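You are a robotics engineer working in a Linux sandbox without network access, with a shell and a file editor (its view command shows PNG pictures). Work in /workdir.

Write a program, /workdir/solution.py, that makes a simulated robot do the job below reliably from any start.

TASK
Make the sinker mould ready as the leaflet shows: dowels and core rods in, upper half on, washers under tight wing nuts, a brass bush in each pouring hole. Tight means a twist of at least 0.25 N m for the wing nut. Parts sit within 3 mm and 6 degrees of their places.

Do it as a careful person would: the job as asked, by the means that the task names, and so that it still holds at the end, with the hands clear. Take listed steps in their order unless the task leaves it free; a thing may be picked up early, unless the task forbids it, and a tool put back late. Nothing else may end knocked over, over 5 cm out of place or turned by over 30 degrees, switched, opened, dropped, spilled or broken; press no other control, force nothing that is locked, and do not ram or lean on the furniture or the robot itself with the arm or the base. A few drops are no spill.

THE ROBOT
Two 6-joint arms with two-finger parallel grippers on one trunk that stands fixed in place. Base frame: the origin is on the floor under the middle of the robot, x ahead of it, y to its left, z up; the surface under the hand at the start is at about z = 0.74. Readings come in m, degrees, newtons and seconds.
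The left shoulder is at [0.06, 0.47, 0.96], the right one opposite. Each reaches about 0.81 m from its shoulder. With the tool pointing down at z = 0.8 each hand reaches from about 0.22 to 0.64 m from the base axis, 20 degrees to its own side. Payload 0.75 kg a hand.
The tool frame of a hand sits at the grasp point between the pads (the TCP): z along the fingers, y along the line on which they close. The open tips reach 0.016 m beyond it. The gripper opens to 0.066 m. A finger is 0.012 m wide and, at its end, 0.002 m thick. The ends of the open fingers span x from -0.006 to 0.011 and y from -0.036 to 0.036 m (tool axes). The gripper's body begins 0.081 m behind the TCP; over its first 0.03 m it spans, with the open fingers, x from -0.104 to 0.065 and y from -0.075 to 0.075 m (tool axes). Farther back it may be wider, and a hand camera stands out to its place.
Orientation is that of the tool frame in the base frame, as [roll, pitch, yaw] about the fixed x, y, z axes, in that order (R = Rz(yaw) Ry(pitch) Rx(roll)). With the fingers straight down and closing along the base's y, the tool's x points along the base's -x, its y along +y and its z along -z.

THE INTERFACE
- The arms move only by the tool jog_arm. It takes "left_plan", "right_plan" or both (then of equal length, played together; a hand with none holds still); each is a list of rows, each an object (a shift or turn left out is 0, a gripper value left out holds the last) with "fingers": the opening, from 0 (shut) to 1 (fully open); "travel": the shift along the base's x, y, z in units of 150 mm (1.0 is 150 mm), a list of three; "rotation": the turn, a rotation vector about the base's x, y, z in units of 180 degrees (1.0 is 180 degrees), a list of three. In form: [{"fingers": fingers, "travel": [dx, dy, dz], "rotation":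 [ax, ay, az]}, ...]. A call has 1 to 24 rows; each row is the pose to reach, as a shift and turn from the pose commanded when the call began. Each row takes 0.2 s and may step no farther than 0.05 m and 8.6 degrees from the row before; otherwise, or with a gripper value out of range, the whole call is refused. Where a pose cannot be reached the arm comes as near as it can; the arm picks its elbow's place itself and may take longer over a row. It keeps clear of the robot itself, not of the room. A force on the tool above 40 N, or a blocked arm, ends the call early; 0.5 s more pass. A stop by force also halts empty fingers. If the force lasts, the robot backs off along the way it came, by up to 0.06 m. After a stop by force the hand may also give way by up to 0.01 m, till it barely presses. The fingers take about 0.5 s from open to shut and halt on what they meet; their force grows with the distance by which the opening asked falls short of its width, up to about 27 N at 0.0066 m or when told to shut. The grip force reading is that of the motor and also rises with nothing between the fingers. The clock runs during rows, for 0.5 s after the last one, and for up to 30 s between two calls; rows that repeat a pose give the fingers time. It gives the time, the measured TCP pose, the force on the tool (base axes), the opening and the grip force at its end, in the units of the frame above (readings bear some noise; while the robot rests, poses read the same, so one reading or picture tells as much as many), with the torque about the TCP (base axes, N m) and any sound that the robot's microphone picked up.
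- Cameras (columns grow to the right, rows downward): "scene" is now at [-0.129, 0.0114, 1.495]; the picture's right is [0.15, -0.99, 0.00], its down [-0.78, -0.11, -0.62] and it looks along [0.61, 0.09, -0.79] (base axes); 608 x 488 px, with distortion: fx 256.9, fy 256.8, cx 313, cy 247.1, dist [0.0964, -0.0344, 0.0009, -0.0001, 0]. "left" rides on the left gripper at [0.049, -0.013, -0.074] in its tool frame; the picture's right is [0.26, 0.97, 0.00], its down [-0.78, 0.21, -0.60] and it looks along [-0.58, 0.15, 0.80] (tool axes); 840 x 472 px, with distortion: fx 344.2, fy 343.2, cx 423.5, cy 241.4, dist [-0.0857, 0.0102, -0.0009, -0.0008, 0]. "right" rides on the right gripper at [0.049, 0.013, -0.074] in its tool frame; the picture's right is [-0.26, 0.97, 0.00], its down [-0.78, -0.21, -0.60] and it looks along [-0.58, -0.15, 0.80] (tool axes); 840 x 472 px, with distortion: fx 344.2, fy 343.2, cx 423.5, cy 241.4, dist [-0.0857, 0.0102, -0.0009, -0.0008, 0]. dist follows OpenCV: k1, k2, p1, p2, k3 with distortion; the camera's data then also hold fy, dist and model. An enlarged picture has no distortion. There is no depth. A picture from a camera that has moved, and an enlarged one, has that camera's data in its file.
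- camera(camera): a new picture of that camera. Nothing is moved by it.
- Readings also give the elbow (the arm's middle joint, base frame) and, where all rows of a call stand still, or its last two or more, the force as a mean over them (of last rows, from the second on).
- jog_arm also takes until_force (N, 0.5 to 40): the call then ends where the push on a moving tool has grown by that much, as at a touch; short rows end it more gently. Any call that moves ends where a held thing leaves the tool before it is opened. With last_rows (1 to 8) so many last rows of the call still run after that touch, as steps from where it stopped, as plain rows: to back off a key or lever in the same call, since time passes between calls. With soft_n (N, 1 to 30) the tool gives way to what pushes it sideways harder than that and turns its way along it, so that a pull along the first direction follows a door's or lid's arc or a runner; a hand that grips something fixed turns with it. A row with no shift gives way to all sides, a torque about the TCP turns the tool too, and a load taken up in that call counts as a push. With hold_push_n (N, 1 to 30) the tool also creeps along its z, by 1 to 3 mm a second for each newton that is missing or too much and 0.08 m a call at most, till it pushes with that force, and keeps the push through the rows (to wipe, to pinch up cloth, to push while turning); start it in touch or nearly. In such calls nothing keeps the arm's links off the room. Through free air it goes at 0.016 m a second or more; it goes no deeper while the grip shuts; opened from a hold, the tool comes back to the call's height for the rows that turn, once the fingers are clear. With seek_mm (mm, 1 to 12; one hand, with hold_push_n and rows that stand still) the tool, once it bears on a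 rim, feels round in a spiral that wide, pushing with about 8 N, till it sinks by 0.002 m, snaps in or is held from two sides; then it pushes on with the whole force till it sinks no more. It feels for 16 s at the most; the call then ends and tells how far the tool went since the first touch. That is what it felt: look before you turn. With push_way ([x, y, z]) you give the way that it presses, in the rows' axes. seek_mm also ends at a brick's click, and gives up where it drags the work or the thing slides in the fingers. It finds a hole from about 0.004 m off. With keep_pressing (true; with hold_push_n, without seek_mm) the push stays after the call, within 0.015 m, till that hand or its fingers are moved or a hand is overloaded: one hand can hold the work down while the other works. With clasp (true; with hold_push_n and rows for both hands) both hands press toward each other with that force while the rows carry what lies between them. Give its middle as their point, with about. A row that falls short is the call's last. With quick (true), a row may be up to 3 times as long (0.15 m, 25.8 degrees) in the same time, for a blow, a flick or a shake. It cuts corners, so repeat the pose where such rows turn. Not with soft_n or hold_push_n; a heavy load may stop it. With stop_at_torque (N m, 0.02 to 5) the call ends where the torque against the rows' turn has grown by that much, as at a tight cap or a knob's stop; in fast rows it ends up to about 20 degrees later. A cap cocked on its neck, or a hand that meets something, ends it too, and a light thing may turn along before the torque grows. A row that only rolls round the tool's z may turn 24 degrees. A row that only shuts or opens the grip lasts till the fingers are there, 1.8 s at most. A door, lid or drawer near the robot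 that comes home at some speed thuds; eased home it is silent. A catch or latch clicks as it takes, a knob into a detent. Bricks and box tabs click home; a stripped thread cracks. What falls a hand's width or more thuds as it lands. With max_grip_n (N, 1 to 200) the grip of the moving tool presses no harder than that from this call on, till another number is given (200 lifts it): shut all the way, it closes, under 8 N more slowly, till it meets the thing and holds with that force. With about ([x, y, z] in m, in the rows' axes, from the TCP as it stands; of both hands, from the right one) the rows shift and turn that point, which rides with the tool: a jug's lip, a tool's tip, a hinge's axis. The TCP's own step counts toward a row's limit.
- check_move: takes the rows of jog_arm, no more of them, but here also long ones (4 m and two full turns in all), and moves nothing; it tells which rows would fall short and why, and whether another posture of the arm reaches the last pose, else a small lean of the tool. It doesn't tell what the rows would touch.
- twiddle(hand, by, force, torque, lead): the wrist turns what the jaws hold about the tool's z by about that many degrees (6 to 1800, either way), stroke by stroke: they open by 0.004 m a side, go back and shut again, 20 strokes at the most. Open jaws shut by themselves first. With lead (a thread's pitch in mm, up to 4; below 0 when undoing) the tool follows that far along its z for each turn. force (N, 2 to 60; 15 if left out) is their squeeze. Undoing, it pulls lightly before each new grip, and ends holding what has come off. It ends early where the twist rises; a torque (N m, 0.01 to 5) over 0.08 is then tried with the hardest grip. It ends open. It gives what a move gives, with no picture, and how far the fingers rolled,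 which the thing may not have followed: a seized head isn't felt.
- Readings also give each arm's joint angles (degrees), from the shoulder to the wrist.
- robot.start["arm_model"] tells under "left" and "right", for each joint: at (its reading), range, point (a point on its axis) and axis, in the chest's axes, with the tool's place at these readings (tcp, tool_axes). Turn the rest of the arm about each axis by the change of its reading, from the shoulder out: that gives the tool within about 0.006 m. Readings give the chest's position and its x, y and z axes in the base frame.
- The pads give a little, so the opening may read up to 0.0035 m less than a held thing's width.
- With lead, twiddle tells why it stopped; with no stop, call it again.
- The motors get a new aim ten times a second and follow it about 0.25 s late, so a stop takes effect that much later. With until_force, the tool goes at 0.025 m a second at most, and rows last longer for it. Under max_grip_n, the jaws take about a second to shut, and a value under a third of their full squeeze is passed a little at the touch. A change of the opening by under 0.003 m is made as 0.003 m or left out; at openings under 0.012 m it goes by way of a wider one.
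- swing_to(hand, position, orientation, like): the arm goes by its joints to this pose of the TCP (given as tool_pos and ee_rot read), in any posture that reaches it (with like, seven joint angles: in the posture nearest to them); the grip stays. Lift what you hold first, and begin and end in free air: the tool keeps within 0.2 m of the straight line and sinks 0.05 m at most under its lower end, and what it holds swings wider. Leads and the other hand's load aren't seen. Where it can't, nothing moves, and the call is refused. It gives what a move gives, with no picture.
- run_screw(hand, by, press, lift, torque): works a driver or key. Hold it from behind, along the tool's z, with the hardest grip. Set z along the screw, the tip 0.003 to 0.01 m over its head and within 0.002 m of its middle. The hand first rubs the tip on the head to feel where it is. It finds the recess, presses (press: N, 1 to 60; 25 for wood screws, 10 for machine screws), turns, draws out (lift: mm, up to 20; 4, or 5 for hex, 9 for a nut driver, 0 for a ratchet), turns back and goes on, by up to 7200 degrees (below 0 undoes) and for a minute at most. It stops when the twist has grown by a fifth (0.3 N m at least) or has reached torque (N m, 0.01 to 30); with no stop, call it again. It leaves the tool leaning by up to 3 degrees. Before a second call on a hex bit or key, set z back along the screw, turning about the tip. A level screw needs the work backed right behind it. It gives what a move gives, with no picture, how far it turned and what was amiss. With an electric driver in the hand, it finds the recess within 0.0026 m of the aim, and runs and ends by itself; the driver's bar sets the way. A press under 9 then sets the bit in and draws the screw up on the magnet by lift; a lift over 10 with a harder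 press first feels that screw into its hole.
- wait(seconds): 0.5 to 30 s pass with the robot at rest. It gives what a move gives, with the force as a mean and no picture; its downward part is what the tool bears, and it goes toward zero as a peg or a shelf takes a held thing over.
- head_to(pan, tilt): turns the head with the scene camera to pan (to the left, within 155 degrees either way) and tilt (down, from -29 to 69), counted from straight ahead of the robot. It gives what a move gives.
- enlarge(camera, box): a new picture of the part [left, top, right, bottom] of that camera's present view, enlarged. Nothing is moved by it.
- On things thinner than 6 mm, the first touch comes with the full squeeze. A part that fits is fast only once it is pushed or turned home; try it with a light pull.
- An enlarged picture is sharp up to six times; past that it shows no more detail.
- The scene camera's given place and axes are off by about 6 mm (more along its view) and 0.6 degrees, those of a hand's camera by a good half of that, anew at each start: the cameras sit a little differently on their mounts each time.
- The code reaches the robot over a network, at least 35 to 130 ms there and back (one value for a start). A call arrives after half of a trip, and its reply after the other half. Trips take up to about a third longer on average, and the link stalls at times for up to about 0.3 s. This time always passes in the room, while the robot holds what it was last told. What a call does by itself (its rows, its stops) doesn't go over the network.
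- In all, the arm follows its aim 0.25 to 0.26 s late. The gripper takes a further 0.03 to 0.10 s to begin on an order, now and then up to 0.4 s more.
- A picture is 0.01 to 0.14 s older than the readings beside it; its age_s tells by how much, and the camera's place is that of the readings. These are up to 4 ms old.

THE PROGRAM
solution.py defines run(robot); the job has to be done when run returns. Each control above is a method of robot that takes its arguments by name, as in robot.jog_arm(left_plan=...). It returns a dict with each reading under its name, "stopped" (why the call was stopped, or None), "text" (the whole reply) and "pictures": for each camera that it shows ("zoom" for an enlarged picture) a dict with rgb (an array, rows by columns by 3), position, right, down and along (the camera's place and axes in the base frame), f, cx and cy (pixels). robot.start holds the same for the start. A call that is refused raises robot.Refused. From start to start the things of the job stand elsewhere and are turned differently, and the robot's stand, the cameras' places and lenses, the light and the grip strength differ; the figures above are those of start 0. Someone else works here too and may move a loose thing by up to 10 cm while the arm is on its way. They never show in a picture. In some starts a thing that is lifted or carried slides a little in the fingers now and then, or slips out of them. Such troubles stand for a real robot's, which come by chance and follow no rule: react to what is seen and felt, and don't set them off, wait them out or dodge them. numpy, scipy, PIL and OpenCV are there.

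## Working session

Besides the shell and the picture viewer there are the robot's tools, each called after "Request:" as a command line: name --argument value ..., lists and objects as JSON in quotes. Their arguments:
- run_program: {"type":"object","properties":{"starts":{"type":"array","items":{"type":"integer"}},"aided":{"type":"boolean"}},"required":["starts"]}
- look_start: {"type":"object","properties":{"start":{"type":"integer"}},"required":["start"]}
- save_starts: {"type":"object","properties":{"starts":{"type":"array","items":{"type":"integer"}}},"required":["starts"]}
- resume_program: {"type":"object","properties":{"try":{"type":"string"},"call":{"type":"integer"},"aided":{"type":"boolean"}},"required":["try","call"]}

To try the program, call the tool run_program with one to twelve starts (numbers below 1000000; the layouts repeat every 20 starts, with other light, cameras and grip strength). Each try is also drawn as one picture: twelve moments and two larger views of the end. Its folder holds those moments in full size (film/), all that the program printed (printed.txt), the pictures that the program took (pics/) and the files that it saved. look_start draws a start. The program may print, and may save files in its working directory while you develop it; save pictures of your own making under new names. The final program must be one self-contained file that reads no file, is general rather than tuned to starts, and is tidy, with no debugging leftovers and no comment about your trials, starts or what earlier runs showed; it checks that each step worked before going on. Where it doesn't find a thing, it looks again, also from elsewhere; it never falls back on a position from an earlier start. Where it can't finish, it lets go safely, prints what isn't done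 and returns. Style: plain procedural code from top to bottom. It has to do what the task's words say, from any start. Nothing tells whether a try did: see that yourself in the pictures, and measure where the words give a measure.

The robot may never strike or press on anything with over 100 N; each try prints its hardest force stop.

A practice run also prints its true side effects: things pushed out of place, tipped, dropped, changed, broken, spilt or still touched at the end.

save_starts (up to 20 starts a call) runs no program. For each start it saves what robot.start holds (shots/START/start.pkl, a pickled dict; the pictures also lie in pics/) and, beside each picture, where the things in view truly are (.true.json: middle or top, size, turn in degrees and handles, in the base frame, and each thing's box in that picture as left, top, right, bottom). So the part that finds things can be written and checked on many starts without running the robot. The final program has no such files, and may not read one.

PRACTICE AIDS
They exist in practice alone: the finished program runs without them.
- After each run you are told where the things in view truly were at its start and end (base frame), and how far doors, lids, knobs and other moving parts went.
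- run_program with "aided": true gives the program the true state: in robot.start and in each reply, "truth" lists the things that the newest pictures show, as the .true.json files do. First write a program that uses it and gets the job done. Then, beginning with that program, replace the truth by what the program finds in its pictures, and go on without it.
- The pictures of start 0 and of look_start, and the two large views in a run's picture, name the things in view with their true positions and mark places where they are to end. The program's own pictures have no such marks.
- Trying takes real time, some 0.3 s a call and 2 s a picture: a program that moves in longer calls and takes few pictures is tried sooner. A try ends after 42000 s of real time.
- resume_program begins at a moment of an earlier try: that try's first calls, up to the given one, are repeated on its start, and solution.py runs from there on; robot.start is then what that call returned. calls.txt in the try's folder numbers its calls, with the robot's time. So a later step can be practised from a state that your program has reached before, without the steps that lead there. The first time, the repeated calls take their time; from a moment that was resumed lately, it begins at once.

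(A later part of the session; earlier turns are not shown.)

```bash
cd /workdir; cat src/p8_handle.py
```

```text
# ---------------------------------------------------------------- picking up and putting down

UPPER_MASS = 0.5
# How far above its seat a part first meets the mould, and the points of the part that meet it (millimetres).
ENTRY = dict(dowel=15, rod=3.5, upper=28, washer=12, nut=8, bush=7.6)
LEADS = dict(dowel=[(0, 0, -15)], rod=[(0, 0, -10), (0, 0, 37)], upper=[(x, 0, -8) for x in STUD_X],
             washer=[(0, 0, -2)], nut=[(0, 0, -10)], bush=[(0, 0, -11)])
# How far a part that has been let into its seat may be from it.
SEAT_PLAY = {kind: doubt(np.array([0.4, 1.2 if kind == "rod" else 0.4, 2.5]), 0.5) for kind in PARTS}
# The wrist's strokes on a wing nut: the fingers go some way before they meet the wings.
WING_PLAY = 43 * DEG
STROKE, STROKE_END = np.pi + WING_PLAY, 160 * DEG
ROUND_HUB, CLEAR_OF_WINGS = 22 * MM, 58 * MM
# The torque (N m) to which a nut is tightened; it leaves a margin for the friction in the wrist.
TIGHT = 0.5


def opening_for(room, T, width):
    """The widest opening for which the finger tips have room at T."""
    spaces = np.array([tip_room(room.tips, T[None], width, play)[0] for play in PLAYS])
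    return width + PLAYS[np.argmax(spaces > min(spaces.max(), 0) - MM)]


def grip_pose(job, move):
    """The tool's pose for a move's grip, with the finger tips just clear of the ground, and the opening to come with."""
    room, T = room_of(job, move.thing), move.thing.T @ move.turn @ move.grip.T
    opening = opening_for(room, T, move.grip.width)
    space = tip_room(room.plain.ravel(), T[None], move.grip.width, opening - move.grip.width)[0]
    return lifted(job, move.hand, T, np.clip(0.7 * MM - space, 0, LEEWAY)), opening


def come_down(job, hand, T, point):
    """Lowers a point of the tool the last centimetre, making up for what the first steps missed."""
    extra = np.zeros(3)
    for height in (11, 7, 3, 0, 0, 0):
        goal = lifted(job, hand, T, height * MM)
        creep(job, hand, pose(extra) @ goal, point)
        off = apply(tool_of(job, hand), point) - apply(goal, point)
        if not height and off[2] < 0.6 * MM:
            break
        extra -= off * ([0.4, 0.4, 0] if height else [0, 0, 0.8])


def is_gripping(arm):
    return arm.opening > arm.asked + 0.7 * MM


def check_loose(job, hand, thing):
    if not follow_up(job, look(job, hand, thing), thing, (0.7, 1.5), (3, 6)):
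        thing.sure = False
        raise Trouble(f"the {thing.kind} is not where it was")
    if thing.kind == "nut":
        settle(job, thing)


def find_held(job, hand, view):
    """Tells whether a view shows how the held part sits in the hand."""
    thing = job.arms[hand].held
    if not is_gripping(job.arms[hand]):
        raise Trouble(f"the {thing.kind} has slipped out of the hand")
    return bool(follow_up(job, view, thing, (0.4, 1.5), (2.5, 9)))


def pick_up(job, move, route):
    """Takes a part and tells in which hand; the move is chosen anew if a closer look speaks against it."""
    thing = move.thing
    thing.tries += 1
    for _ in range(3):
        T, opening = grip_pose(job, move)
        travel(job, move.hand, lifted(job, move.hand, T, 0.05), opening)
        check_loose(job, move.hand, thing)
        costs = grip_costs(job, room_of(job, thing), [thing.T], move.turn[None], [move.grip])[0]
        if costs[0, HANDS.index(move.hand), 0] < move.effort + 2:
            break
        move = best_move(job, thing, route)
        if move.cost == np.inf:
            raise Trouble(f"no grip for the {thing.kind}")
    else:
        raise Trouble(f"no steady grip for the {thing.kind}")
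    hand, arm = move.hand, job.arms[move.hand]
    glide(job, hand, lifted(job, hand, grip_pose(job, move)[0], 0.016), rest=1)
    check_loose(job, hand, thing)
    T, opening = grip_pose(job, move)
    set_jaws(job, hand, opening)
    come_down(job, hand, T, TIP)
    set_jaws(job, hand, 0)
    thing.sure = thing.surveyed = False
    for board in known(job, *BOARDS):
        if np.linalg.norm((board.T - T)[:2, 3]) < 0.18:
            shake(job, board, 0.3, 0.1)
    if not (is_gripping(arm) and -4.5 * MM < arm.opening - move.grip.width < 3 * MM):
        set_jaws(job, hand, opening)
        raise Trouble(f"the fingers missed the {thing.kind}")
    meant = inverse(move.grip.T)
    held = nudge(meant, gap(inverse(tool_of(job, hand)) @ thing.T @ move.turn, meant) * [1, 0, 1, 0, 1, 0])
    believe(job, thing, held, doubt(0.8, 8 if thing.kind == "nut" else 2.5), hand)
    arm.held, arm.grip, arm.load = thing, move.grip, UPPER_MASS * (thing.kind == "upper")
    glide(job, hand, lifted(job, hand, T, 0.045), 7 * MM, rest=1)
    find_held(job, hand, look(job, hand))
    return hand


def let_go(job, hand):
    """Opens the hand and draws it up; the part has been entered where it should come to rest, and is looked for there."""
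    arm = job.arms[hand]
    thing, T = arm.held, tool_of(job, hand)
    arm.held, arm.load = None, 0
    if thing.kind == "upper":
        follow(job, hand, [arm.q])
    set_jaws(job, hand, opening_for(room_of(job, thing), T, arm.grip.width))
    if is_rolled(T):
        T = pose(T[:3, 2] * [-0.026, -0.026, -0.002]) @ T
        glide(job, hand, T, 7 * MM, rest=1)
    glide(job, hand, lifted(job, hand, T, 0.04), 7 * MM, rest=1)
    thing.sure = bool(follow_up(job, look(job, hand, thing), thing, (0.3, 1), (3, 10)))


def set_down(job, hand, route, index, turned):
    """Lets a held part go at a place of its route, from which it falls into that place's rest."""
    thing, goal, rest = job.arms[hand].held, route.places[index] @ turned, route.rests[index] @ turned
    travel(job, hand, lifted(job, hand, goal @ inverse(thing.T), 0.04))
    glide(job, hand, lifted(job, hand, goal @ inverse(thing.T), 0.018), rest=1)
    height = -0.5 * MM if find_held(job, hand, look(job, hand)) else 3 * MM
    come_down(job, hand, raised(goal, height) @ inverse(thing.T), thing.T[:3, 3])
    rest = nudge(rest, np.r_[gap(place_of(job, thing), goal)[:2], 0, 0, 0, 0])
    believe(job, thing, rest, doubt(0.8, 2), sway=np.diag([1, 1, 0, 0, 0, 1]) @ tool_sway(job, hand, rest[:3, 3]))
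    let_go(job, hand)


def misfit(job, thing, seat):
    """How far each leading point of a part is from where it belongs."""
    leads = np.array(LEADS[thing.kind]) * MM
    return apply(place_of(job, thing), leads) - apply(job.base.T @ seat, leads)


def hold_over(job, hand, seat, height):
    """Holds a part some millimetres over a seat; a nut keeps the heading that it has."""
    thing, goal = job.arms[hand].held, raised(job.base.T @ seat, height * MM)
    if thing.kind == "nut":
        goal = goal @ spin(2, yaw_of(inverse(goal) @ place_of(job, thing)))
    creep(job, hand, goal @ inverse(thing.T), apply(thing.T, np.mean(LEADS[thing.kind], 0) * MM))


def check_both(job, hand):
    """Finds the mould and, as it tells, the held part in one picture.

    The upper half hides the mould from the hand's own camera, so there the scene camera helps out.
    """
    thing, view = job.arms[hand].held, look(job, hand, job.base)
    seen = find_held(job, hand, view)
    if thing.kind == "upper":
        view = glance(job, job.base.T[:3, 3] + 0.04 * EZ)
    if not follow_up(job, view, job.base, (0.3, 0.1), (2.5, 1.5)):
        raise Trouble("the mould is not where it was")
    if thing.kind == "upper":
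        sight(job, view, thing)
    return seen


def line_up(job, hand, seat, extra):
    """Brings a held part just over where it enters a seat; extra gathers what the aim has to lead by."""
    thing, seen = job.arms[hand].held, False
    height = ENTRY[thing.kind] + 2.5
    for tries in range(8):
        for more in (6, 3, 0):
            hold_over(job, hand, pose(extra) @ seat, height + more)
        seen = seen or check_both(job, hand)
        if not seen and tries > 1:
            raise Trouble(f"the {thing.kind} is not seen in the hand")
        off = misfit(job, thing, seat) @ job.base.T[:3, :3] - height * MM * EZ
        if seen and np.linalg.norm(off[:, :2], axis=1).max() < (0.4 + 0.07 * tries) * MM:
            break
        extra -= off.mean(0) * (0.6 if tries else 0.3)


def insert(job, hand, seat):
    """Lowers a held part into its seat, with a new aim each time that it lands on the rim."""
    thing, extra = job.arms[hand].held, np.zeros(3)
    entry = ENTRY[thing.kind]
    travel(job, hand, lifted(job, hand, job.base.T @ seat @ inverse(thing.T), (entry + 25) * MM))
    check_both(job, hand)
    glide(job, hand, raised(job.base.T @ seat, (entry + 6) * MM) @ inverse(thing.T), 6 * MM)
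    for tries in range(8):
        aim = pose(np.r_[job.dice.normal(size=2), 0] * 0.12 * tries * MM) @ seat
        line_up(job, hand, aim, extra)
        for depth in (1, 4, 7):
            hold_over(job, hand, pose(extra) @ aim, entry - depth)
            height = misfit(job, thing, seat)[:, 2].max() / MM
            if height < entry - 3 or height > entry - depth + 4:
                break
        if thing.kind == "upper":
            check_both(job, hand)
        if thing.kind == "nut" or misfit(job, thing, seat)[:, 2].max() < max(entry - 2.5, 1.5) * MM:
            break
    else:
        raise Trouble(f"the {thing.kind} does not go in")
    for height in [] if thing.kind in ("nut", "washer") else [*range(int(entry) - 10, 0, -5), -1, -4, -7]:
        if misfit(job, thing, seat)[:, 2].mean() < 0.8 * MM:
            break
        hold_over(job, hand, pose(extra) @ aim, height)


def note_seat(job, thing, seats):
    """Enters a part as seated if it is seen in one of some seats, and tells so; a rod in its groove can't be high."""
    local = inverse(job.base.T) @ thing.T
    leeway = np.array([1.5, 2.8, 5] if thing.kind == "rod" else [2.5, 2.5, 2.5]) * MM
    for seat in seats if thing.sure else ():
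        askew = np.linalg.norm(gap(local, seat)[3:]) if thing.kind == "upper" else angle_between(local[:3, 2], seat[:3, 2])
        if np.linalg.norm(gap(local, seat)[:3] / leeway) < 1 and askew < (1 if thing.kind == "upper" else 5) * DEG:
            thing.seat = local
            job.base.kind = "mould" if thing.kind == "upper" else job.base.kind
            carry_along(job)
    return thing.seat is not None


def sticks(job, upper):
    """Whether the upper half is over its seat, but higher at one end."""
    off = misfit(job, upper, SEATS["upper"][0])
    return upper.sure and np.abs(off[:, :2]).max() < 3 * MM and 2.5 * MM < off[:, 2].max() < ENTRY["upper"] * MM


def bear_on(job, thing, point, force, shift=0 * EZ):
    """Presses with shut fingers on a point of a thing, leads it along a shift if one is given, and looks at it again."""
    hand, T = pose_over(job, apply(thing.T, point), TIP[2], 0)
    if hand is None:
        raise Trouble(f"no finger gets at the {thing.kind}")
    arm = job.arms[hand]
    travel(job, hand, lifted(job, hand, T, 0.03), 0)
    check_loose(job, hand, thing)
    T = pose(apply(thing.T, point), T[:3, :3]) @ pose(-TIP)
    glide(job, hand, lifted(job, hand, T, 0.016), rest=1)
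    come_down(job, hand, T, TIP)
    push = yielding(hand, arm.q, 0, -force * EZ) - yielding(hand, arm.q, 0)
    path = [arm.q] * 3 + line_to(job, hand, pose(shift - 3 * MM * EZ) @ T, 4 * MM)
    aims = [aim_for(arm, hand, q, last) + min(1, i / 3) * push for i, (q, last) in enumerate(zip(path[1:], path), 1)]
    send(job, hand, aims + aims[-1:] * 2)
    thing.T, thing.surveyed = pose(shift) @ thing.T, False
    glide(job, hand, lifted(job, hand, tool_of(job, hand), 0.045), rest=1)
    set_jaws(job, hand, FULL_OPENING)
    thing.sure = bool(follow_up(job, look(job, hand, thing), thing, (0.3, 0.5), (3, 3))) and not shift.any()


def slide_aside(job, thing):
    """Slides a part under a finger tip to where there is more room."""
    solid = FORMS[thing.kind].solids[0]
    up = thing.T[2, :3]
    thing.tries += 1
    bear_on(job, thing, solid["middle"] + up * ((solid["corners"] - solid["middle"]) @ up).max(), 2, best_slide(job, thing))


# ---------------------------------------------------------------- the wing nuts

def find_on_stud(job, view, nut, seat, vague):
    """Tells whether a view shows a nut on a stud, about as it is believed to be or else turned any way."""
    def try_at(yaw, play, least):
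        spread = doubt(np.array([0.2, 0.2, play]), np.array([0.3, 0.3, 9]))
        believe_on_base(job, nut, seat @ pose(np.clip(local[2, 3], 0, 8 * MM) * EZ) @ spin(2, yaw), spread)
        return sight(job, view, nut, least=least) or Record(support=0, good=False)

    local = inverse(job.base.T @ seat) @ nut.T
    if not vague and try_at(yaw_of(local), 0.6, 0.6).good:
        return True
    return try_at(max(np.arange(0, 180, 18) * DEG, key=lambda yaw: try_at(yaw, 3, 1).support), 3, 0.5).good


def on_stud(job, hand, nut, vague=False):
    """Looks at a nut on its stud and gives its height over the seat."""
    view = look(job, hand, job.base)
    if not follow_up(job, view, job.base, (0.2, 0.1), (2.5, 1.5)):
        raise Trouble("the mould is not where it was")
    if not find_on_stud(job, view, nut, nut.stud, vague):
        nut.stud = None
        lose(job, nut)
        raise Trouble("the nut is not on its stud")
    return nut.T[2, 3] - (job.base.T @ nut.stud)[2, 3]


def over_stud(job, nut, height):
    """The tool's pose on the stud's axis and square to the wings, with the tips at a height over the nut's seat."""
    return job.base.T @ nut.stud @ spin(2, yaw_of(inverse(job.base.T) @ nut.T)) @ pose(height * EZ) @ DOWN @ pose(-TIP * EZ)


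def wound_back(job, hand, T):
    """T turned by half turns so that the wrist has a whole stroke ahead of it."""
    roll, first = readings_for(job, hand, T)[0][5], STROKE_END - STROKE - 20 * DEG
    return T @ spin(2, (roll - first) % np.pi + first - roll)


def straddle(job, hand, nut):
    """Sets the open hand round the nut, ready for a stroke."""
    arm = job.arms[hand]
    for _ in range(4):
        T = wound_back(job, hand, over_stud(job, nut, -4 * MM))
        roll = readings_for(job, hand, T)[0][5]
        if abs(roll - arm.q[5]) > 15 * DEG:
            swing(job, hand, np.r_[arm.aim[:5], roll])
        off = apply(tool_of(job, hand), TIP * EZ) - apply(T, TIP * EZ)
        if np.linalg.norm(off * [1, 1, 0.5]) < 1.5 * MM:
            break
        creep(job, hand, T, TIP * EZ)


def twist(job, hand):
    """Rolls the wrist clockwise to the end of its stroke; tells whether it met a resistance before."""
    arm = job.arms[hand]
    for _ in range(6):
        axis, angles = chain(hand, arm.aim)[0][:3, 2], np.arange(8 * DEG, min(STROKE_END + 4 * DEG - arm.aim[5], 3), 8 * DEG)
        if not len(angles):
            break
        rows = [dict(rotation=list(axis * angle / np.pi)) for angle in angles]
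        reply = job.robot.jog_arm(**{hand + "_plan": rows}, stop_at_torque=0.3)
        stopped = reply["stopped"] or ""
        if "torque" in stopped or "left the tool" in stopped:
            note_readings(job, reply)
            swing(job, hand, np.r_[arm.aim[:5], arm.q[5]])
            if "torque" in stopped:
                return True
        else:
            take_reply(job, hand, reply)
            arm.aim = arm.aim + angles[-1] * np.eye(6)[5]
    return False


def tighten(job, hand):
    """Presses on the wings until the wrist steadily bears the torque that is wanted; tells whether it came to that."""
    arm, torques = job.arms[hand], [0]
    while len(torques) < 16 and arm.q[5] < JOINT_HIGH[5] - 4 * DEG and min(torques[-2:]) < TIGHT:
        swing(job, hand, np.r_[arm.aim[:5], arm.q[5] + 4 * DEG])
        torques.append(arm.torque)
    swing(job, hand, np.r_[arm.aim[:5], arm.q[5] - 3 * DEG])
    return min(torques[-2:]) >= TIGHT


def start_nut(job, hand, seat):
    """Sets a held nut on its stud, gives it its first turn and lets go."""
    arm = job.arms[hand]
    nut = arm.held
    roll = readings_for(job, hand, job.base.T @ seat @ inverse(nut.T))[0][5]
    insert(job, hand, seat @ spin(2, roll + STROKE_END))
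    twist(job, hand)
    local = seat @ pose(7 * MM * EZ) @ spin(2, yaw_of(inverse(job.base.T) @ place_of(job, nut)))
    believe_on_base(job, nut, local, doubt(1, 1))
    arm.held, nut.stud = None, seat
    set_jaws(job, hand, CLEAR_OF_WINGS)
    creep(job, hand, tool_of(job, hand))


def run_down(job, nut):
    """Turns a started nut down by its wings between loose fingers, and tightens it."""
    above = over_stud(job, nut, 0.025)
    hand = min(HANDS, key=lambda hand: strain(job, hand, np.array([wound_back(job, hand, above)]))[0] + job.arms[hand].parked)
    if np.linalg.norm((tool_of(job, hand) - above)[:3, 3]) > 0.04:
        travel(job, hand, wound_back(job, hand, above), CLEAR_OF_WINGS)
    heights = [on_stud(job, hand, nut, vague=True)]
    while len(heights) < 28 and (len(heights) < 9 or heights[-1] < max(heights[-7:]) - MM):
        straddle(job, hand, nut)
        heights.append(on_stud(job, hand, nut))
        straddle(job, hand, nut)
        set_jaws(job, hand, ROUND_HUB)
        tight = twist(job, hand) and tighten(job, hand)
        nut.T = pose(nut.T[:3, 3]) @ spin(2, yaw_of(tool_of(job, hand)) + WING_PLAY)
        set_jaws(job, hand, CLEAR_OF_WINGS)
        if tight:
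            glide(job, hand, lifted(job, hand, tool_of(job, hand), 0.03), rest=1)
            on_stud(job, hand, nut)
            nut.sure = True
            if note_seat(job, nut, [nut.stud]):
                return
            break
    raise Trouble("the nut does not go down")


# ---------------------------------------------------------------- drawing the base

def compliance(hand, q):
    T, points, axes = chain(hand, q)
    J = np.cross(axes, T[:3, 3] - points).T
    return J / STIFFNESS @ J.T


def draw_along(job, stroke):
    """Eases the weight of the gripped base and leads it along a stroke, pulling as hard as it takes."""
    hand, arm = stroke.hand, job.arms[stroke.hand]
    first, end = tool_of(job, hand), np.array([stroke.end * DRAG_X, BLOCK_Y * MM, 0])
    goal, lift = on_base(stroke.states[-1], *end[:2]), -3 if abs(first[2, 1]) > 0.1 else 3
    pull = 4 * unit(goal - apply(job.base.T, end)[:2])
    for _ in range(len(stroke.states) + 8):
        T = tool_of(job, hand)
        step = goal - apply(T, TIP)[:2]
        if np.linalg.norm(step) < 6 * MM or arm.opening < 0.045:
            break
        step *= min(1, 0.012 / np.linalg.norm(step))
        wanted = pose(np.r_[apply(T, TIP)[:2] + step, apply(first, TIP)[2]]) @ spin(2, yaw_of(T @ inverse(first)))
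        q, reach = readings_for(job, hand, wanted @ pose(R=first[:3, :3]) @ pose(-TIP))
        if reach > LONGEST_REACH:
            break
        aim = q + yielding(hand, q, 0, np.r_[pull, lift]) + np.sign(q - arm.q) * FRICTION_LAG * [1, 1, 1, 0, 0, 0]
        send(job, hand, [(aim + arm.aim) / 2, aim, aim])
        short = step - (apply(tool_of(job, hand), TIP) - apply(T, TIP))[:2]
        pull = pull + 0.8 * np.linalg.solve(compliance(hand, q)[:2, :2], short)
        pull *= min(1, 28 / np.linalg.norm(pull))
    for _ in range(2):
        send(job, hand, [arm.q + yielding(hand, arm.q, 0)] * 2)


def drag(job, stroke):
    """Takes the base by one end, draws it along a stroke and finds it again."""
    hand, base = stroke.hand, job.base
    travel(job, hand, lifted(job, hand, base.T @ stroke.grip, 0.06), FULL_OPENING)
    check_loose(job, hand, base)
    glide(job, hand, lifted(job, hand, base.T @ stroke.grip, 0.025), rest=1)
    glide(job, hand, base.T @ stroke.grip, 6 * MM, rest=1)
    set_jaws(job, hand, 0)
    held = inverse(tool_of(job, hand)) @ base.T
    try:
        draw_along(job, stroke)
    except Trouble as trouble:
        print(trouble)
    T = tool_of(job, hand)
    believe(job, base, pose([*(T @ held)[:2, 3], TABLE]) @ spin(2, yaw_of(T @ held)), doubt(0.01, 0.01))
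    for board in known(job, *BOARDS):
        shake(job, board, 1, 0.3)
    set_jaws(job, hand, FULL_OPENING)
    glide(job, hand, lifted(job, hand, T, 0.07), rest=1)
    if not follow_up(job, look(job, hand, base), base, (7, 3.5), (14, 7)):
        raise Trouble("the base is not where it was drawn")
```

```bash
cd /workdir; cat src/p4_see.py
```

```text
# ---------------------------------------------------------------- edges in pictures

def camera_pose(picture):
    axes = Rotation.from_matrix(np.c_[picture["right"], picture["down"], picture["along"]]).as_matrix()
    return pose(picture["position"], axes)


def contrast(slope, level):
    """How strong a change of colour is; a change of brightness alone, as at a shadow, counts less."""
    change = slope / (level + 20)
    bright = change.mean(-1, keepdims=True)
    return np.sqrt(bright[..., 0] ** 2 + 4 * ((change - bright) ** 2).sum(-1))


def make_view(picture, camera):
    """An enlarged picture, which has no distortion, made ready for fitting."""
    image = picture["rgb"].astype(np.float32)
    view = Record(camera=camera, read=camera_pose(picture), f=picture["f"], edges=None, colours=None, screens=[],
                  centre=np.array([picture["cx"], picture["cy"]]), size=np.array(image.shape[1::-1]),
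                  smooth=cv2.GaussianBlur(image, (0, 0), 0.9), level=cv2.GaussianBlur(image, (0, 0), 5))
    few = view.smooth[::4]
    view.grain = 2 * np.median(contrast((few[:, 2:] - few[:, :-2]) / 2, view.level[::4, 1:-1]))
    return view


def project(view, points):
    """The pixels and depths of points."""
    local = apply(inverse(view.T), points)
    depth = local[..., 2:]
    return local[..., :2] / np.maximum(depth, 0.005) * view.f + view.centre, depth[..., 0]


def within(view, pixels, border):
    return (pixels > border).all(-1) & (pixels < view.size - 1 - border).all(-1)


def pixel_slopes(view, points, origin):
    """How the pixels of points change with a nudge of their body about origin."""
    x, y, z = apply(inverse(view.T), points).T
    shift = np.stack([np.c_[1 / z, 0 * z, -x / z ** 2], np.c_[0 * z, 1 / z, -y / z ** 2]], 1) * view.f @ view.T[:3, :3].T
    return np.concatenate([shift, np.cross((points - origin)[:, None], shift)], 2)


def hidden_by(form, T, points, eye, margin):
    """Which points a form at T, grown by margin, hides from the eye."""
    back = inverse(T)
    points, eye = apply(back, points), apply(back, eye)
    rays = eye - points
    ways = unit(rays)

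    def passing(middle, radius):
        to = middle - eye
        return np.flatnonzero(to @ to - (ways @ to) ** 2 < (radius + 2 * abs(margin)) ** 2)

    hidden = np.zeros(len(points), bool)
    for solid in form.solids if len(passing(form.middle, form.radius)) else ():
        near = passing(solid["middle"], solid["radius"])
        room = solid["offsets"] + margin - points[near] @ solid["normals"].T
        speed = rays[near] @ solid["normals"].T
        t = room / np.where(np.abs(speed) < 1e-9, 1e-9, speed)
        hidden[near] |= np.where(speed <= -1e-9, t, 0).max(1, initial=0) < np.where(speed > -1e-9, t, 1).min(1, initial=1)
    return hidden


def in_sight(view, points, blockers):
    pixels, depth = project(view, points)
    keep = (depth > 0.015) & within(view, pixels, 4)
    for form, T, margin in blockers:
        if keep.any():
            keep[keep] = ~hidden_by(form, T, points[keep], view.T[:3, 3], margin)
    return keep


def outline(view, form, T, blockers):
    """The edge points of a form that a view shows: their trust, places, pixels and normals in the picture."""
    way = unit(apply(inverse(T), view.T[:3, 3]) - form.point)
    a, b = (form.n1 * way).sum(1), (form.n2 * way).sum(1)
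    index = np.flatnonzero((a * b < 0) | (form.sharp & (np.maximum(a, b) > 0.12)))
    index = index[in_sight(view, apply(T, form.point[index]), [(form, T, -0.2 * MM)] + blockers)]
    points = apply(T, form.point[index])
    pixels = project(view, points)[0]
    along = project(view, points + 0.1 * MM * form.tangent[index] @ T[:3, :3].T)[0] - pixels
    return form.trust[index], points, pixels, unit(along[:, ::-1] * [1, -1])


def sample(image, pixels):
    pixels = pixels.astype(np.float32)
    return cv2.remap(image, pixels[..., 0], pixels[..., 1], cv2.INTER_LINEAR, borderMode=cv2.BORDER_REPLICATE)


def nearest_edges(view, pixels, normals, blur):
    """For each pixel, how far along its normal the picture has an edge within about blur, and how surely (0 to 1)."""
    reach = int(3 * blur + 1)
    line = pixels[:, None] + np.arange(-reach - 2, reach + 3)[None, :, None] * normals[:, None]
    side = 1.5 * normals[:, None, ::-1] * [1, -1]
    colour = sum(sample(view.smooth, line + k * side) for k in (-1, 0, 1)) / 3
    strength = contrast((colour[:, 2:] - colour[:, :-2]) / 2, sample(view.level, pixels[:, None]))
    left, here, right = strength[:, :-2], strength[:, 1:-1], strength[:, 2:]
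    peak = (here > left) & (here >= right)
    offset = np.arange(-reach, reach + 1) + 0.5 * (left - right) / np.minimum(left - 2 * here + right, -1e-9) * peak
    above = np.maximum(here - view.grain, 0)
    weight = peak * above / (above + 0.03) * np.exp(-offset ** 2 / (2 * blur ** 2))
    total = weight.sum(1)
    return (weight * offset).sum(1) / (total + 1e-9), total / (total + 0.15)


def edge_maps(view, blur):
    """For eight directions of the normal, how near each pixel of the halved picture is to such an edge."""
    if view.edges is None:
        small, level = cv2.pyrDown(view.smooth), cv2.pyrDown(view.level)
        du, dv = cv2.Sobel(small, -1, 1, 0) / 8, cv2.Sobel(small, -1, 0, 1) / 8
        s = np.stack([contrast(np.cos(a) * du + np.sin(a) * dv, level) for a in np.arange(8) * np.pi / 8], -1)
        above = np.maximum(s - s.mean(-1, keepdims=True) - 0.5 * view.grain, 0)
        view.edges = {0: (above / (above + 0.015)).astype(np.float32)}
    level = max(1, int(round(2 * np.log2(blur))))
    if level not in view.edges:
        view.edges[level] = np.dstack([cv2.GaussianBlur(view.edges[0][..., k:k + 4], (0, 0), 2 ** (level / 2 - 1))
                                       for k in (0, 4)])
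    return view.edges[level]


def edge_score(maps, pixels, normals, trust):
    way = np.round(np.arctan2(normals[..., 1], normals[..., 0]) / (np.pi / 8)).astype(int) % 8
    at = np.clip(np.round(pixels / 2).astype(int), 0, np.array(maps.shape[1::-1]) - 1)
    return maps[at[..., 1], at[..., 0], way] @ trust / trust.sum()


def search(view, trust, pixels, normals, slopes, spread):
    """The nudge, drawn from the covariance spread, that lays an outline best on the picture's edges."""
    dice = np.random.default_rng(0)
    pick = dice.permutation(len(pixels))[:300]
    trust, pixels, normals = trust[pick], pixels[pick].astype(np.float32), normals[pick]
    root = np.linalg.cholesky(spread + 1e-14 * np.eye(6))
    moves = (slopes[pick] @ root).astype(np.float32)
    scale = np.sqrt((moves ** 2).sum((1, 2)).mean())
    count = int(np.clip(80 * scale, 500, 3000))
    tries, width = dice.normal(size=(count, 6)) * dice.uniform(0.2, 1.3, (count, 1)), 1.0
    while True:
        moved = pixels + np.tensordot(tries.astype(np.float32), moves, (1, 2))
        score = edge_score(edge_maps(view, max(1.5, 0.25 * width * scale)), moved, normals, trust)
        best = tries[np.argsort(-score * (1 - 0.004 * (tries ** 2).sum(1)))[:count // 100 + 10]]
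        if width * scale < 2.5:
            return root @ best[0]
        width *= 0.6
        tries = np.vstack([best, np.repeat(best, 30, 0) + 0.5 * width * dice.normal(size=(30 * len(best), 6))])


def fit(view, form, T, spread, blockers, d=None):
    """Lays a form, believed at T with the covariance spread, on a view, beginning at the nudge d if one is given.

    Gives the nudge, what the edges tell of it as an information matrix and vector, the share of the outline
    that lies on edges and the outline's weight; or None where too little of the form is in sight.
    """
    trust, points, pixels, normals = outline(view, form, T if d is None else nudge(T, d), blockers)
    if trust.sum() < 10:
        return None
    if d is None:
        slopes = pixel_slopes(view, points, T[:3, 3])
        across = np.einsum("ni,nij->nj", normals, slopes)
        vague = np.sqrt(((across @ spread) * across).sum(1).mean()) > 1.8
        d = search(view, trust, pixels, normals, slopes, spread) if vague else np.zeros(6)
    for blur in (2.6, 2, 1.5, 1.2, 1.2):
        placed = nudge(T, d)
        trust, points, pixels, normals = outline(view, form, placed, blockers)
        if trust.sum() < 8:
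            return None
        offset, sure = nearest_edges(view, pixels, normals, blur)
        across = np.einsum("ni,nij->nj", normals, pixel_slopes(view, points, placed[:3, 3]))
        weighed = across.T * trust * sure / (2 * blur ** 2)
        H = weighed @ across
        g = weighed @ offset + H @ d
        d = spread @ np.linalg.solve(np.eye(6) + H @ spread, g)
    return Record(d=d, H=H, g=g, support=trust @ sure / trust.sum(), weight=trust.sum(), T=nudge(T, d))


# ---------------------------------------------------------------- the filter

def place_of(job, thing):
    """A thing's pose on the bench; one that is held is kept in the axes of its tool."""
    return tool_of(job, thing.hand) @ thing.T if thing.hand else thing.T


def believe(job, thing, T, spread, hand=None, sway=None):
    """Enters a thing at T, in doubt by spread and by the errors sway @ state of what it was placed by."""
    thing.T, thing.hand, thing.seat = T, hand, None
    job.P[thing.slot] = job.P[:, thing.slot] = 0
    job.P[thing.slot, thing.slot] = spread
    if sway is not None:
        job.P[thing.slot] += sway @ job.P
        job.P[:, thing.slot] += job.P @ sway.T


def believe_on_base(job, thing, local, spread):
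    """Enters a part at a pose and with a doubt that are given in the axes of the base."""
    T, axes, sway = job.base.T @ local, both(job.base.T[:3, :3]), np.zeros((6, len(job.P)))
    sway[:, job.base.slot] = lever(job.base.T[:3, 3], T[:3, 3])
    believe(job, thing, T, axes @ spread @ axes.T, sway=sway)


def lose(job, thing):
    """Counts a thing as missing, with a hint where to look for it first."""
    job.hints.append((thing.kind, place_of(job, thing)))
    thing.T, thing.hand, thing.sure, thing.surveyed = None, None, False, False
    carry_along(job)


def carry_along(job):
    """Keeps what is seated or on a stud with the base; a seated upper half is a piece of the mould's own model."""
    for thing in job.things:
        if thing.seat is not None:
            thing.T = None if job.base.T is None or thing.kind == "upper" else job.base.T @ thing.seat
        elif thing.stud is not None and (thing.T is None or job.base.T is None):
            thing.T = None if job.base.T is None else raised(job.base.T @ thing.stud, 4 * MM)


def shake(job, thing, shift, angle):
    """Allows for a thing having moved by some millimetres and degrees; what is heavy stays flat on the bench."""
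    flat = np.array([1, 1, 0, 0, 0, 1]) if thing.kind in FITTINGS else 1
    job.P[thing.slot, thing.slot] += doubt(shift, angle) * flat


def known(job, *kinds):
    return [thing for thing in job.things if thing.T is not None and (not kinds or thing.kind in kinds)]


def loose(job, *kinds):
    """The parts that lie somewhere but in a seat or in a hand."""
    return [thing for thing in known(job, *kinds or PARTS) if thing.seat is None and not thing.hand]


def missing(job, *kinds):
    return [thing for thing in job.things if thing.T is None and thing.seat is None and (not kinds or thing.kind in kinds)]


def fingers_of(job, hand):
    half = job.arms[hand].opening / 2
    return [Record(kind=kind, T=pose(side * half * EY), hand=hand, slot=None)
            for kind, side in (("finger -", -1), ("finger +", 1))]


def aim_view(job, view):
    """Sets a view's pose to where its camera truly is."""
    if view.camera == "scene":
        view.T = nudge(view.read, job.error[SCENE])
    else:
        view.T = tool_of(job, view.camera) @ nudge(job.arms[view.camera].mount, job.error[MOUNT[view.camera]])


def relative_sway(job, view, thing):
    """How errors of the state nudge a thing against the camera of a view."""
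    point = place_of(job, thing)[:3, 3]
    M = tool_sway(job, thing.hand, point) if thing.hand else np.zeros((6, len(job.P)))
    if thing.slot:
        M[:, thing.slot] = both(tool_of(job, thing.hand)[:3, :3]) if thing.hand else np.eye(6)
    if view.camera == "scene":
        M[:, SCENE] = -lever(view.T[:3, 3], point)
    else:
        M -= tool_sway(job, view.camera, point)
        M[:, MOUNT[view.camera]] = -lever(view.T[:3, 3], point) @ both(tool_of(job, view.camera)[:3, :3])
    if thing.kind in ROUND:
        axis = place_of(job, thing)[:3, 2]
        M[3:] -= np.outer(axis, axis @ M[3:])
    return M


def learn(job, M, spread, H, g):
    """Takes in information (H, g) about the nudge M @ state, whose covariance before it was spread."""
    gain = job.P @ M.T @ np.linalg.inv(np.eye(6) + H @ spread)
    change = gain @ g
    job.P -= gain @ H @ M @ job.P
    job.P = (job.P + job.P.T) / 2
    job.error += change[:FIRST_THING]
    for thing in known(job):
        thing.T = nudge(thing.T, change[thing.slot])
    carry_along(job)


def blockers_for(job, view, thing):
    fingers = fingers_of(job, view.camera) if view.camera in HANDS else []
    others = [other for other in known(job) + fingers if other is not thing and (other.slot or other.kind != thing.kind)]
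    return view.screens + [(FORMS[other.kind], place_of(job, other), (-0.2 if other.kind in LARGE else 0.7) * MM)
                           for other in others]


def model_doubt(view, thing, T):
    """What a wire model's own faults and a blurred outline leave open, however many edges agree."""
    radius = FORMS[thing.kind].radius
    ray = T[:3, 3] - view.T[:3, 3]
    spread = doubt(0.12, 0.15 / (radius / MM) / DEG)
    spread[:3, :3] += np.outer(ray, ray) * ((1.5 if thing.kind == "nut" else 0.22) * MM / radius) ** 2
    return spread


def sight(job, view, thing, d=None, least=0):
    """Fits a thing in a view, and learns from it if the picture bears the fit out."""
    aim_view(job, view)
    T, M = place_of(job, thing), relative_sway(job, view, thing)
    spread = M @ job.P @ M.T + model_doubt(view, thing, T)
    blockers = blockers_for(job, view, thing)
    found = fit(view, FORMS[thing.kind], T, spread, blockers, d)
    if found:
        found.good = found.support > least and borne_out(job, view, thing, found, blockers)
        if found.good:
            learn(job, M, spread, found.H, found.g)
    return found


def rough_shift(job, view, anchor):
    """The nudge of the anchor by which all that is well known falls on the edges of a badly aimed view."""
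    aim_view(job, view)
    sure = [thing for thing in known(job) if not thing.hand]
    lines = [outline(view, FORMS[thing.kind], thing.T, blockers_for(job, view, thing)) for thing in sure]
    trust, points, pixels, normals = (np.concatenate(column) for column in zip(*lines))
    M = relative_sway(job, view, anchor)
    return search(view, trust, pixels, normals, pixel_slopes(view, points, anchor.T[:3, 3]), M @ job.P @ M.T)


def hand_view(job, hand):
    return make_view(job.robot.enlarge(camera=hand, box=[120, 0, 720, 337])["pictures"]["zoom"], hand)


def large_in(job, view, besides=None):
    """The large things in a hand's view with the weights of their outlines, the weightiest first."""
    note_posture(job, view.camera, view.read @ inverse(job.arms[view.camera].mount))
    aim_view(job, view)
    things = [thing for thing in known(job, *LARGE) if not thing.hand and thing is not besides]
    weights = [outline(view, FORMS[thing.kind], thing.T, [])[0].sum() for thing in things]
    return [(things[i], weights[i]) for i in np.argsort(weights)[::-1] if weights[i] > 30]


def study(job, view, besides=None, rough=False):
    """Learns from the fingers and the large things in a hand's view, and gives the fits of the latter."""
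    things = large_in(job, view, besides)
    if job.arms[view.camera].held is None:
        for finger in fingers_of(job, view.camera):
            sight(job, view, finger)
    fits = [sight(job, view, thing, rough_shift(job, view, thing) if rough and not rank else None)
            for rank, (thing, _) in enumerate(things)]
    return [found for found in fits if found]


def look(job, hand, besides=None):
    view = hand_view(job, hand)
    study(job, view, besides)
    return view


def follow_up(job, view, thing, slight, great):
    """Finds a thing again that may have moved slightly or, if that fits poorly, more (millimetres and degrees)."""
    for moved, least in ((slight, 0.7), (great, 0)):
        shake(job, thing, *moved)
        found = sight(job, view, thing, least=least)
        if found and found.good:
            return found
    return None
```

```bash
cd /workdir; cat src/p5_find.py
```

```text
# ---------------------------------------------------------------- finding things

# Hues as the logarithms of red and blue over green, counted from the bench's own green.
COLOURS = ("bench", "wood", "dim", "grey", "dark", "orange", "brass", "gaudy", "taken")
BENCH, WOOD, DIM, GREY, DARK, ORANGE, BRASS, GAUDY, TAKEN = range(len(COLOURS))
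HUES = {"bench": [(0, 0)], "wood": [(0.38, -0.18), (0.43, -0.28)], "grey": [(0.13, 0.07), (0.22, 0.11)],
        "orange": [(0.6, -0.4), (0.72, -0.65)], "brass": [(0.3, -0.7), (0.47, -0.68), (0.6, -1), (0.7, -1.5)],
        "gaudy": [(1.2, 0), (-0.4, 0.7)]}
# How well each colour of a pixel speaks for a face of the given colour. Dim is shadow, or metal that mirrors the ground.
LIKENESS = {"wood": (-1, 1, 0, -0.3, -0.2, 0, 0, 0, 0),
            "grey": (-1, -0.6, 0.25, 1, 0.3, -1, -1, 0, -0.5),
            "dark": (-1, -1, 0.35, 0.1, 1, -1, -1, -1, -0.5),
            "orange": (-1, -0.7, -0.5, -1, -0.5, 1, -0.3, 0, -0.5),
            "brass": (-1, -0.8, -0.4, -1, -0.2, -0.2, 1, -1, -0.5),
            "red": (0, 0, 0, -3, 0, 0, 0, 8, 0)}
# The ways a thing may lie, as its turn about x in degrees.
RESTS = {"rod": (90,), "bush": (0, 180, 90, 40), "dowel": (0, 90), "nut": (90, 0, 180)}
# The solids of a fitting on which a part may lie.
FLOORS = {"nut board": (0,), "rod board": (0,), "base": (0, 1, 2), "mould": (0, 1, -2)}


def colours_of(job, view):
    """The index in COLOURS of each pixel."""
    if view.colours is None:
        logs = np.log(view.smooth + 4)
        if view.camera not in job.green:
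            few = logs[::8, ::8].reshape(-1, 3)
            few = few[few[:, 1] > 3.7]
            redness = few[:, 0] - few[:, 1]
            job.green[view.camera] = np.median(few[redness < np.percentile(redness, 8) + 0.06], 0)
        logs -= job.green[view.camera]
        red, blue = logs[..., 0] - logs[..., 1], logs[..., 2] - logs[..., 1]
        nearest, view.colours = np.full(red.shape, np.inf, np.float32), np.zeros(red.shape, np.uint8)
        for name, hues in HUES.items():
            for r, b in hues:
                distance = (red - r) ** 2 + (blue - b) ** 2
                view.colours[distance < nearest] = COLOURS.index(name)
                nearest = np.minimum(nearest, distance)
        stride = 4 if view.camera == "scene" else 8
        few = cv2.medianBlur(view.smooth[::stride, ::stride, 1].astype(np.uint8), 17)
        shade = np.log((view.smooth[..., 1] + 4) / (cv2.resize(few, tuple(view.size)) + np.float32(4)))
        ground, level = view.colours <= WOOD, logs[..., 1]
        view.colours[ground & (shade < -0.28)] = DIM
        view.colours[ground & (shade < -0.7) & (level < -0.7) | (view.colours == GREY) & (level < -0.45)] = DARK
    return view.colours


def paint(canvas, pixels, value):
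    cv2.fillConvexPoly(canvas, cv2.convexHull(np.round(pixels * 16).astype(np.int32)), value, shift=4)


def blank(view, canvas, form, T, value):
    """Paints over a form in a picture of the view's size."""
    for solid in form.solids:
        pixels, depth = project(view, apply(T, solid["corners"]))
        if depth.min() > 0.005:
            paint(canvas, pixels, value)


def faces_of(form):
    return list(dict.fromkeys(solid["colour"] for solid in form.solids if solid["colour"]))


def silhouette(view, form, T, stride):
    """A mask for each of the form's colours and one for a ring round it, and their corner in the thinned picture."""
    pixels = project(view, apply(T, form.corners))[0] / stride
    corner = np.floor(pixels.min(0)).astype(int) - 4
    canvas = np.zeros(np.ceil(pixels.max(0) - corner + 5).astype(int)[::-1], np.uint8)
    faces = faces_of(form)
    for solid in form.solids:
        if solid["colour"]:
            paint(canvas, project(view, apply(T, solid["corners"]))[0] / stride - corner, faces.index(solid["colour"]) + 1)
    ring = cv2.dilate(canvas, np.ones((9, 9))) > cv2.dilate(canvas, np.ones((3, 3))) * 9
    return np.dstack([canvas == i + 1 for i in range(len(faces))] + [ring]).astype(np.float32), corner


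def likeness_table(form):
    """For each colour of a pixel, what it counts in each mask of a silhouette."""
    rows = [LIKENESS[face] for face in faces_of(form)]
    return np.array(rows + [-1.0 * (np.array(rows[0]) == 1)], np.float32).T


def cut(image, corner, size, fill):
    return cv2.warpAffine(image, np.c_[np.eye(2), -corner], tuple(size), flags=cv2.INTER_NEAREST, borderValue=fill)


def colour_match(job, view, form, T, blockers):
    """How well the colours of what is in sight of a form are right, from -1 to 1."""
    if project(view, apply(T, form.corners))[1].min() < 0.02:
        return 0
    masks, corner = silhouette(view, form, T, 1)
    size = np.array(masks.shape[1::-1])
    window = Record(T=view.T, f=view.f, centre=view.centre - corner)
    patch = cut(colours_of(job, view), corner, size, 255)
    for other, place, _ in blockers:
        if other in (FORMS["finger -"], FORMS["finger +"]):
            blank(window, patch, other, place, 255)
    seen = patch < 255
    return (masks[seen][:, :-1] * likeness_table(form)[patch[seen], :-1]).sum() / (masks[seen][:, :-1].sum() + 20)


def borne_out(job, view, thing, found, blockers):
    """Whether a fit is to be believed; where the edges of a small loose part leave that open, its colour decides."""
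    if found.support > 0.66 or thing.hand or thing.kind not in PARTS or thing.kind in LARGE:
        return found.support > 0.42
    return found.support > 0.42 and colour_match(job, view, FORMS[thing.kind], found.T, blockers) > 0.2


def point_at(view, pixel, height):
    """The point of a pixel's ray at the given height."""
    ray = view.T[:3, :3] @ np.r_[(pixel - view.centre) / view.f, 1]
    return view.T[:3, 3] + ray * (height - view.T[2, 3]) / min(ray[2], -0.05)


def floor_under(job, point_over):
    """The height of the bench, a board or a step of the mould under a point, which may depend on that height."""
    floor = TABLE
    for thing in known(job, *FITTINGS):
        for index in FLOORS[thing.kind]:
            corners = FORMS[thing.kind].solids[index]["corners"]
            low, high = corners.min(0), corners.max(0)
            local = (point_over(TABLE + high[2]) - thing.T[:3, 3]) @ thing.T[:3, :2]
            if (local > low[:2]).all() and (local < high[:2]).all():
                floor = max(floor, TABLE + high[2])
    return floor


def settle(job, nut):
    """A nut shows its distance badly; one that is seen about standing or lying on the ground is taken to do so."""
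    up, slot = nut.T[:3, 2], np.eye(len(job.P))[nut.slot]
    stands = up[2] > 0.7
    rest = pose(nut.T[:3, 3], turn(np.cross(up, EZ if stands else unit(up * [1, 1, 0]))) @ nut.T[:3, :3])
    rest[2, 3] = floor_under(job, lambda _: nut.T[:3, 3]) + (10 if stands else 7.8) * MM
    d, tilting = gap(rest, nut.T), unit(np.cross(up, EZ))
    if abs(d[2]) < 4 * MM and np.linalg.norm(d[3:]) < 10 * DEG:
        H = np.diag([0, 0, 1 / (0.3 * MM) ** 2, 0, 0, 0])
        H[3:, 3:] = (np.diag([1, 1, 0]) if stands else np.outer(tilting, tilting)) / DEG ** 2
        learn(job, slot, job.P[nut.slot, nut.slot], H, H @ d)


def standing(job, view, kind, pixel, R):
    """The pose with the turn R and its origin on the ray of a pixel at which a thing stands on what is under it."""
    height = -(FORMS[kind].corners @ R[2]).min()
    floor = TABLE if kind in FITTINGS else floor_under(job, lambda level: point_at(view, pixel, level + height))
    return pose(point_at(view, pixel, floor + height), R)


def guesses(job, view, colours, kind, pixel):
    """The poses near a pixel that explain the colours best, each unlike the others, with their scores."""
    form, table = FORMS[kind], likeness_table(FORMS[kind])
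    radius = form.radius * view.f / project(view, point_at(view, pixel, TABLE + 0.02))[1]
    stride = max(1, round(radius / 28))
    at, found = np.round(pixel / stride).astype(int), []
    colours = np.ascontiguousarray(colours[::stride, ::stride])
    for rest in RESTS.get(kind, (0,)):
        count = 1 if kind in ROUND and rest % 180 == 0 else min(72, int(1600 * form.radius))
        for yaw in np.arange(count) * 2 * np.pi / count:
            R = (spin(2, yaw) @ spin(0, rest * DEG))[:3, :3]
            masks, corner = silhouette(view, form, standing(job, view, kind, pixel, R), stride)
            size = np.array(masks.shape[1::-1])
            scores = cv2.matchTemplate(table[cut(colours, at - size + 1, 2 * size - 1, TAKEN)], masks, cv2.TM_CCORR)
            _, score, _, shift = cv2.minMaxLoc(scores * masks[::-1, ::-1].max(-1))
            T = standing(job, view, kind, pixel + (at - size + 1 + shift - corner) * stride, R)
            found.append((score, score / masks[..., :-1].sum(), T))
    kept = []
    found.sort(key=lambda guess: -guess[0])
    for score, share, T in found:
        if share > 0.15 and score > 0.6 * found[0][0]:
            if all(np.linalg.norm(gap(T, other)[3:]) > 0.6 for _, other in kept):
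                kept.append((score, T))
    return [(score / kept[0][0], T) for score, T in kept[:5]]


def first_doubt(view, kind, T):
    """What is open about a guess: mostly how high along its ray it lies and how it leans."""
    if kind in FITTINGS:
        return doubt(np.array([6, 6, 0.01]), np.array([0.01, 0.01, 3]))
    ray = unit(T[:3, 3] - view.T[:3, 3])
    spread = doubt(*{"upper": (4, np.array([5, 5, 3])), "rod": (2, np.array([12, 12, 5]))}.get(kind, (1.5, 8)))
    spread[:3, :3] += np.outer(ray, ray) * (6 * MM) ** 2
    if kind == "rod":
        spread = lever(apply(T, [0, 0, -29 * MM]), T[:3, 3]) @ spread @ lever(apply(T, [0, 0, -29 * MM]), T[:3, 3]).T
    return spread


def fitted_guesses(job, view, colours, thing, pixel):
    """The fits of a thing near a pixel."""
    form, blockers, fits = FORMS[thing.kind], blockers_for(job, view, thing), []
    for share, T in guesses(job, view, colours, thing.kind, pixel):
        spread = first_doubt(view, thing.kind, T)
        found = fit(view, form, T, spread, blockers)
        if found:
            found.match = colour_match(job, view, form, found.T, blockers)
            found.worth = found.support + 0.5 * share + 0.3 * found.match - 0.005 * found.d @ np.linalg.solve(spread, found.d)
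            found.ground = ground_share(view, colours, form, found.T)
            found.kind, found.guess, found.spread = thing.kind, T, spread
            fits.append(found)
    return sorted(fits, key=lambda found: -found.worth)


def take_guess(job, view, thing, found):
    """Enters a fresh find in the filter, tied to the camera that saw it."""
    thing.T = found.guess
    sway = -relative_sway(job, view, thing)
    sway[:, thing.slot] = sway[[2, 3, 4] if thing.kind in FITTINGS else [2]] = 0
    believe(job, thing, found.guess, found.spread, sway=sway)
    sight(job, view, thing, found.d)
    carry_along(job)


def free_colours(job, view, besides=None):
    """The colours of a view with the fingers and the known things but the boards painted over.

    Orange and brass stay on the mould, which has neither.
    """
    colours = colours_of(job, view).copy()
    small, large = np.zeros((2, *colours.shape), np.uint8)
    for thing in known(job) + (fingers_of(job, view.camera) if view.camera in HANDS else []):
        if thing is not besides and thing.kind not in BOARDS and (not thing.hand or thing.hand == view.camera):
            blank(view, large if thing.kind in LARGE else small, FORMS[thing.kind], place_of(job, thing), 1)
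    large[(colours == ORANGE) | (colours == BRASS)] = 0
    colours[cv2.dilate(small | large, np.ones((3, 3))) > 0] = TAKEN
    return colours


def blobs(job, view, colours, kind, count):
    """The pixels where the colour of a kind stands out most from bench and boards, at about its size."""
    form = FORMS[kind]
    size = min(form.solids[0]["radius"], np.sort(np.ptp(form.solids[0]["corners"], axis=0))[1] * 0.8)
    size *= 0.6 * view.f / project(view, point_at(view, view.size / 2, TABLE))[1]
    stride = max(1, int(size / 3))

    def mean(image, width):
        small = cv2.blur(image.astype(np.float32), (stride, stride))[::stride, ::stride]
        return cv2.GaussianBlur(small, (0, 0), width * size / stride)

    key = np.maximum(likeness_table(form)[:, :2 if kind == job.base.kind else 1].max(1), 0)[colours]
    level = mean(key, 1) - mean(key, 2.5)
    ground = mean(colours <= DIM, 2.5) / (mean(colours != TAKEN, 2.5) - mean(key == 1, 2.5) * (kind in ("rod", "upper")) + 0.01)
    peaks = np.argwhere((level == cv2.dilate(level, np.ones((7, 7)))) & (level > 0.06) & (ground > (0.65 if kind == "rod" else 0.45)))
    pixels = []
    for peak in peaks[np.argsort(-level[tuple(peaks.T)])]:
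        pixel = peak[::-1] * float(stride)
        x, y, _ = point_at(view, pixel, TABLE + 0.01)
        if job.front - 0.005 < x < 0.74 and abs(y) < 0.68 and all(np.linalg.norm(pixel - other) > (3.5 if kind == "rod" else 2) * size for other in pixels):
            pixels.append(pixel)
    return pixels[:count]


def ground_share(view, colours, form, T):
    """The share of bench and board in the picture just round a form."""
    masks, corner = silhouette(view, form, T, 2)
    patch = cut(colours[::2, ::2], corner, masks.shape[1::-1], TAKEN)[masks[..., -1] > 0]
    return ((patch <= DIM).sum() + 10) / ((patch != TAKEN).sum() + 10)


def convincing(found):
    return found.support > 0.45 and found.match > 0.25 and found.ground > 0.5


def discover(job, view):
    """Finds in a view the things whose place is not known, large ones first."""
    for kinds in ((job.base.kind,), BOARDS, ("upper",), ("rod", "bush"), ("washer", "nut", "dowel")):
        wanted = {kind: missing(job, kind) for kind in kinds if missing(job, kind)}
        if not wanted:
            continue
        aim_view(job, view)
        colours = free_colours(job, view)
        fits = [found for kind, things in wanted.items()
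                for pixel in blobs(job, view, colours, kind, len(things) + (2 if kind in FITTINGS else 7))
                for found in fitted_guesses(job, view, colours, things[0], pixel)[:1]]
        for found in sorted(fits, key=lambda found: -found.support - 0.3 * found.match):
            taken = [thing.T[:3, 3] for thing in known(job, *kinds) if not thing.hand]
            taken += [point for kind, point in job.mistakes if kind == found.kind]
            alone = all(np.linalg.norm(found.T[:3, 3] - point) > (0.1 if found.kind in FITTINGS else 0.015) for point in taken)
            if wanted[found.kind] and alone and convincing(found):
                take_guess(job, view, wanted[found.kind].pop(), found)


def second_opinion(job, view, thing, found):
    """How well the scene camera's last view bears out a fit from another view."""
    ray, spread = unit(found.T[:3, 3] - view.T[:3, 3]), doubt(1, 3)
    spread[:3, :3] += np.outer(ray, ray) * (3 * MM) ** 2
    aim_view(job, job.scene)
    blockers = blockers_for(job, job.scene, thing)
    other = fit(job.scene, FORMS[thing.kind], found.T, spread, blockers)
    return other.support + 0.5 * colour_match(job, job.scene, FORMS[thing.kind], other.T, blockers) if other else 0.6


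def identify(job, view, thing):
    """Settles from a close view how a part lies at or near its believed place; tells whether it is there."""
    aim_view(job, view)
    colours, place = free_colours(job, view, thing), thing.T[:3, 3]
    pixels = [project(view, place)[0]] + blobs(job, view, colours, thing.kind, 2)
    fits = [found for pixel in pixels if np.linalg.norm(point_at(view, pixel, place[2]) - place) < 0.06
            for found in fitted_guesses(job, view, colours, thing, pixel) if convincing(found)]
    for found in fits:
        found.worth -= 3 * np.linalg.norm(found.T[:3, 3] - place)
        found.worth += 0.6 * second_opinion(job, view, thing, found) if thing.surveyed else 0
    if fits:
        take_guess(job, view, thing, max(fits, key=lambda found: found.worth))
    if fits and thing.surveyed:
        sight(job, job.scene, thing)
    return bool(fits)


def scene_picture(job, point):
    """The sharpest picture that the scene camera gives round a point."""
    middle = project(job.wide, np.array(point))[0]
    return job.robot.enlarge(camera="scene", box=[*(middle - (51, 41)), *(middle + (51, 41))])["pictures"]["zoom"]


def glance(job, point):
    """The scene camera's view of a point with the hands where they are."""
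    view = make_view(scene_picture(job, point), "scene")
    for hand in HANDS:
        view.screens.append((FORMS["gripper"], tool_of(job, hand), 0))
        view.screens += [(FORMS[finger.kind], place_of(job, finger), 2 * MM) for finger in fingers_of(job, hand)]
    return view


def scene_view(job):
    """Joins enlarged pictures of the scene camera into one sharp view of the whole bench."""
    plain = job.robot.camera(camera="scene")["pictures"]["scene"]
    wide = job.wide = Record(T=camera_pose(plain), f=plain["f"], centre=np.array([plain["cx"], plain["cy"]]))
    tiles = [scene_picture(job, (x, y, TABLE)) for x in (0.37, 0.6) for y in (0.52, 0.26, 0, -0.26, -0.52)]
    f = tiles[-1]["f"]
    frame = project(wide, np.array([(0.21, 0.7, TABLE), (0.21, -0.7, TABLE), (0.85, 0, TABLE)]))[0]
    frame = (frame - wide.centre) * f / wide.f
    centre = -frame.min(0)
    image = np.zeros((*np.ptp(frame, axis=0).astype(int)[::-1], 3), np.uint8)
    for tile in [plain] + tiles:
        k = f / tile["f"]
        warp = np.c_[k * np.eye(2), centre - k * np.array([tile["cx"], tile["cy"]])]
        cv2.warpAffine(tile["rgb"], warp, image.shape[1::-1], image, cv2.INTER_LINEAR, cv2.BORDER_TRANSPARENT)
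    return make_view(dict(plain, rgb=image, f=f, cx=centre[0], cy=centre[1]), "scene")
```

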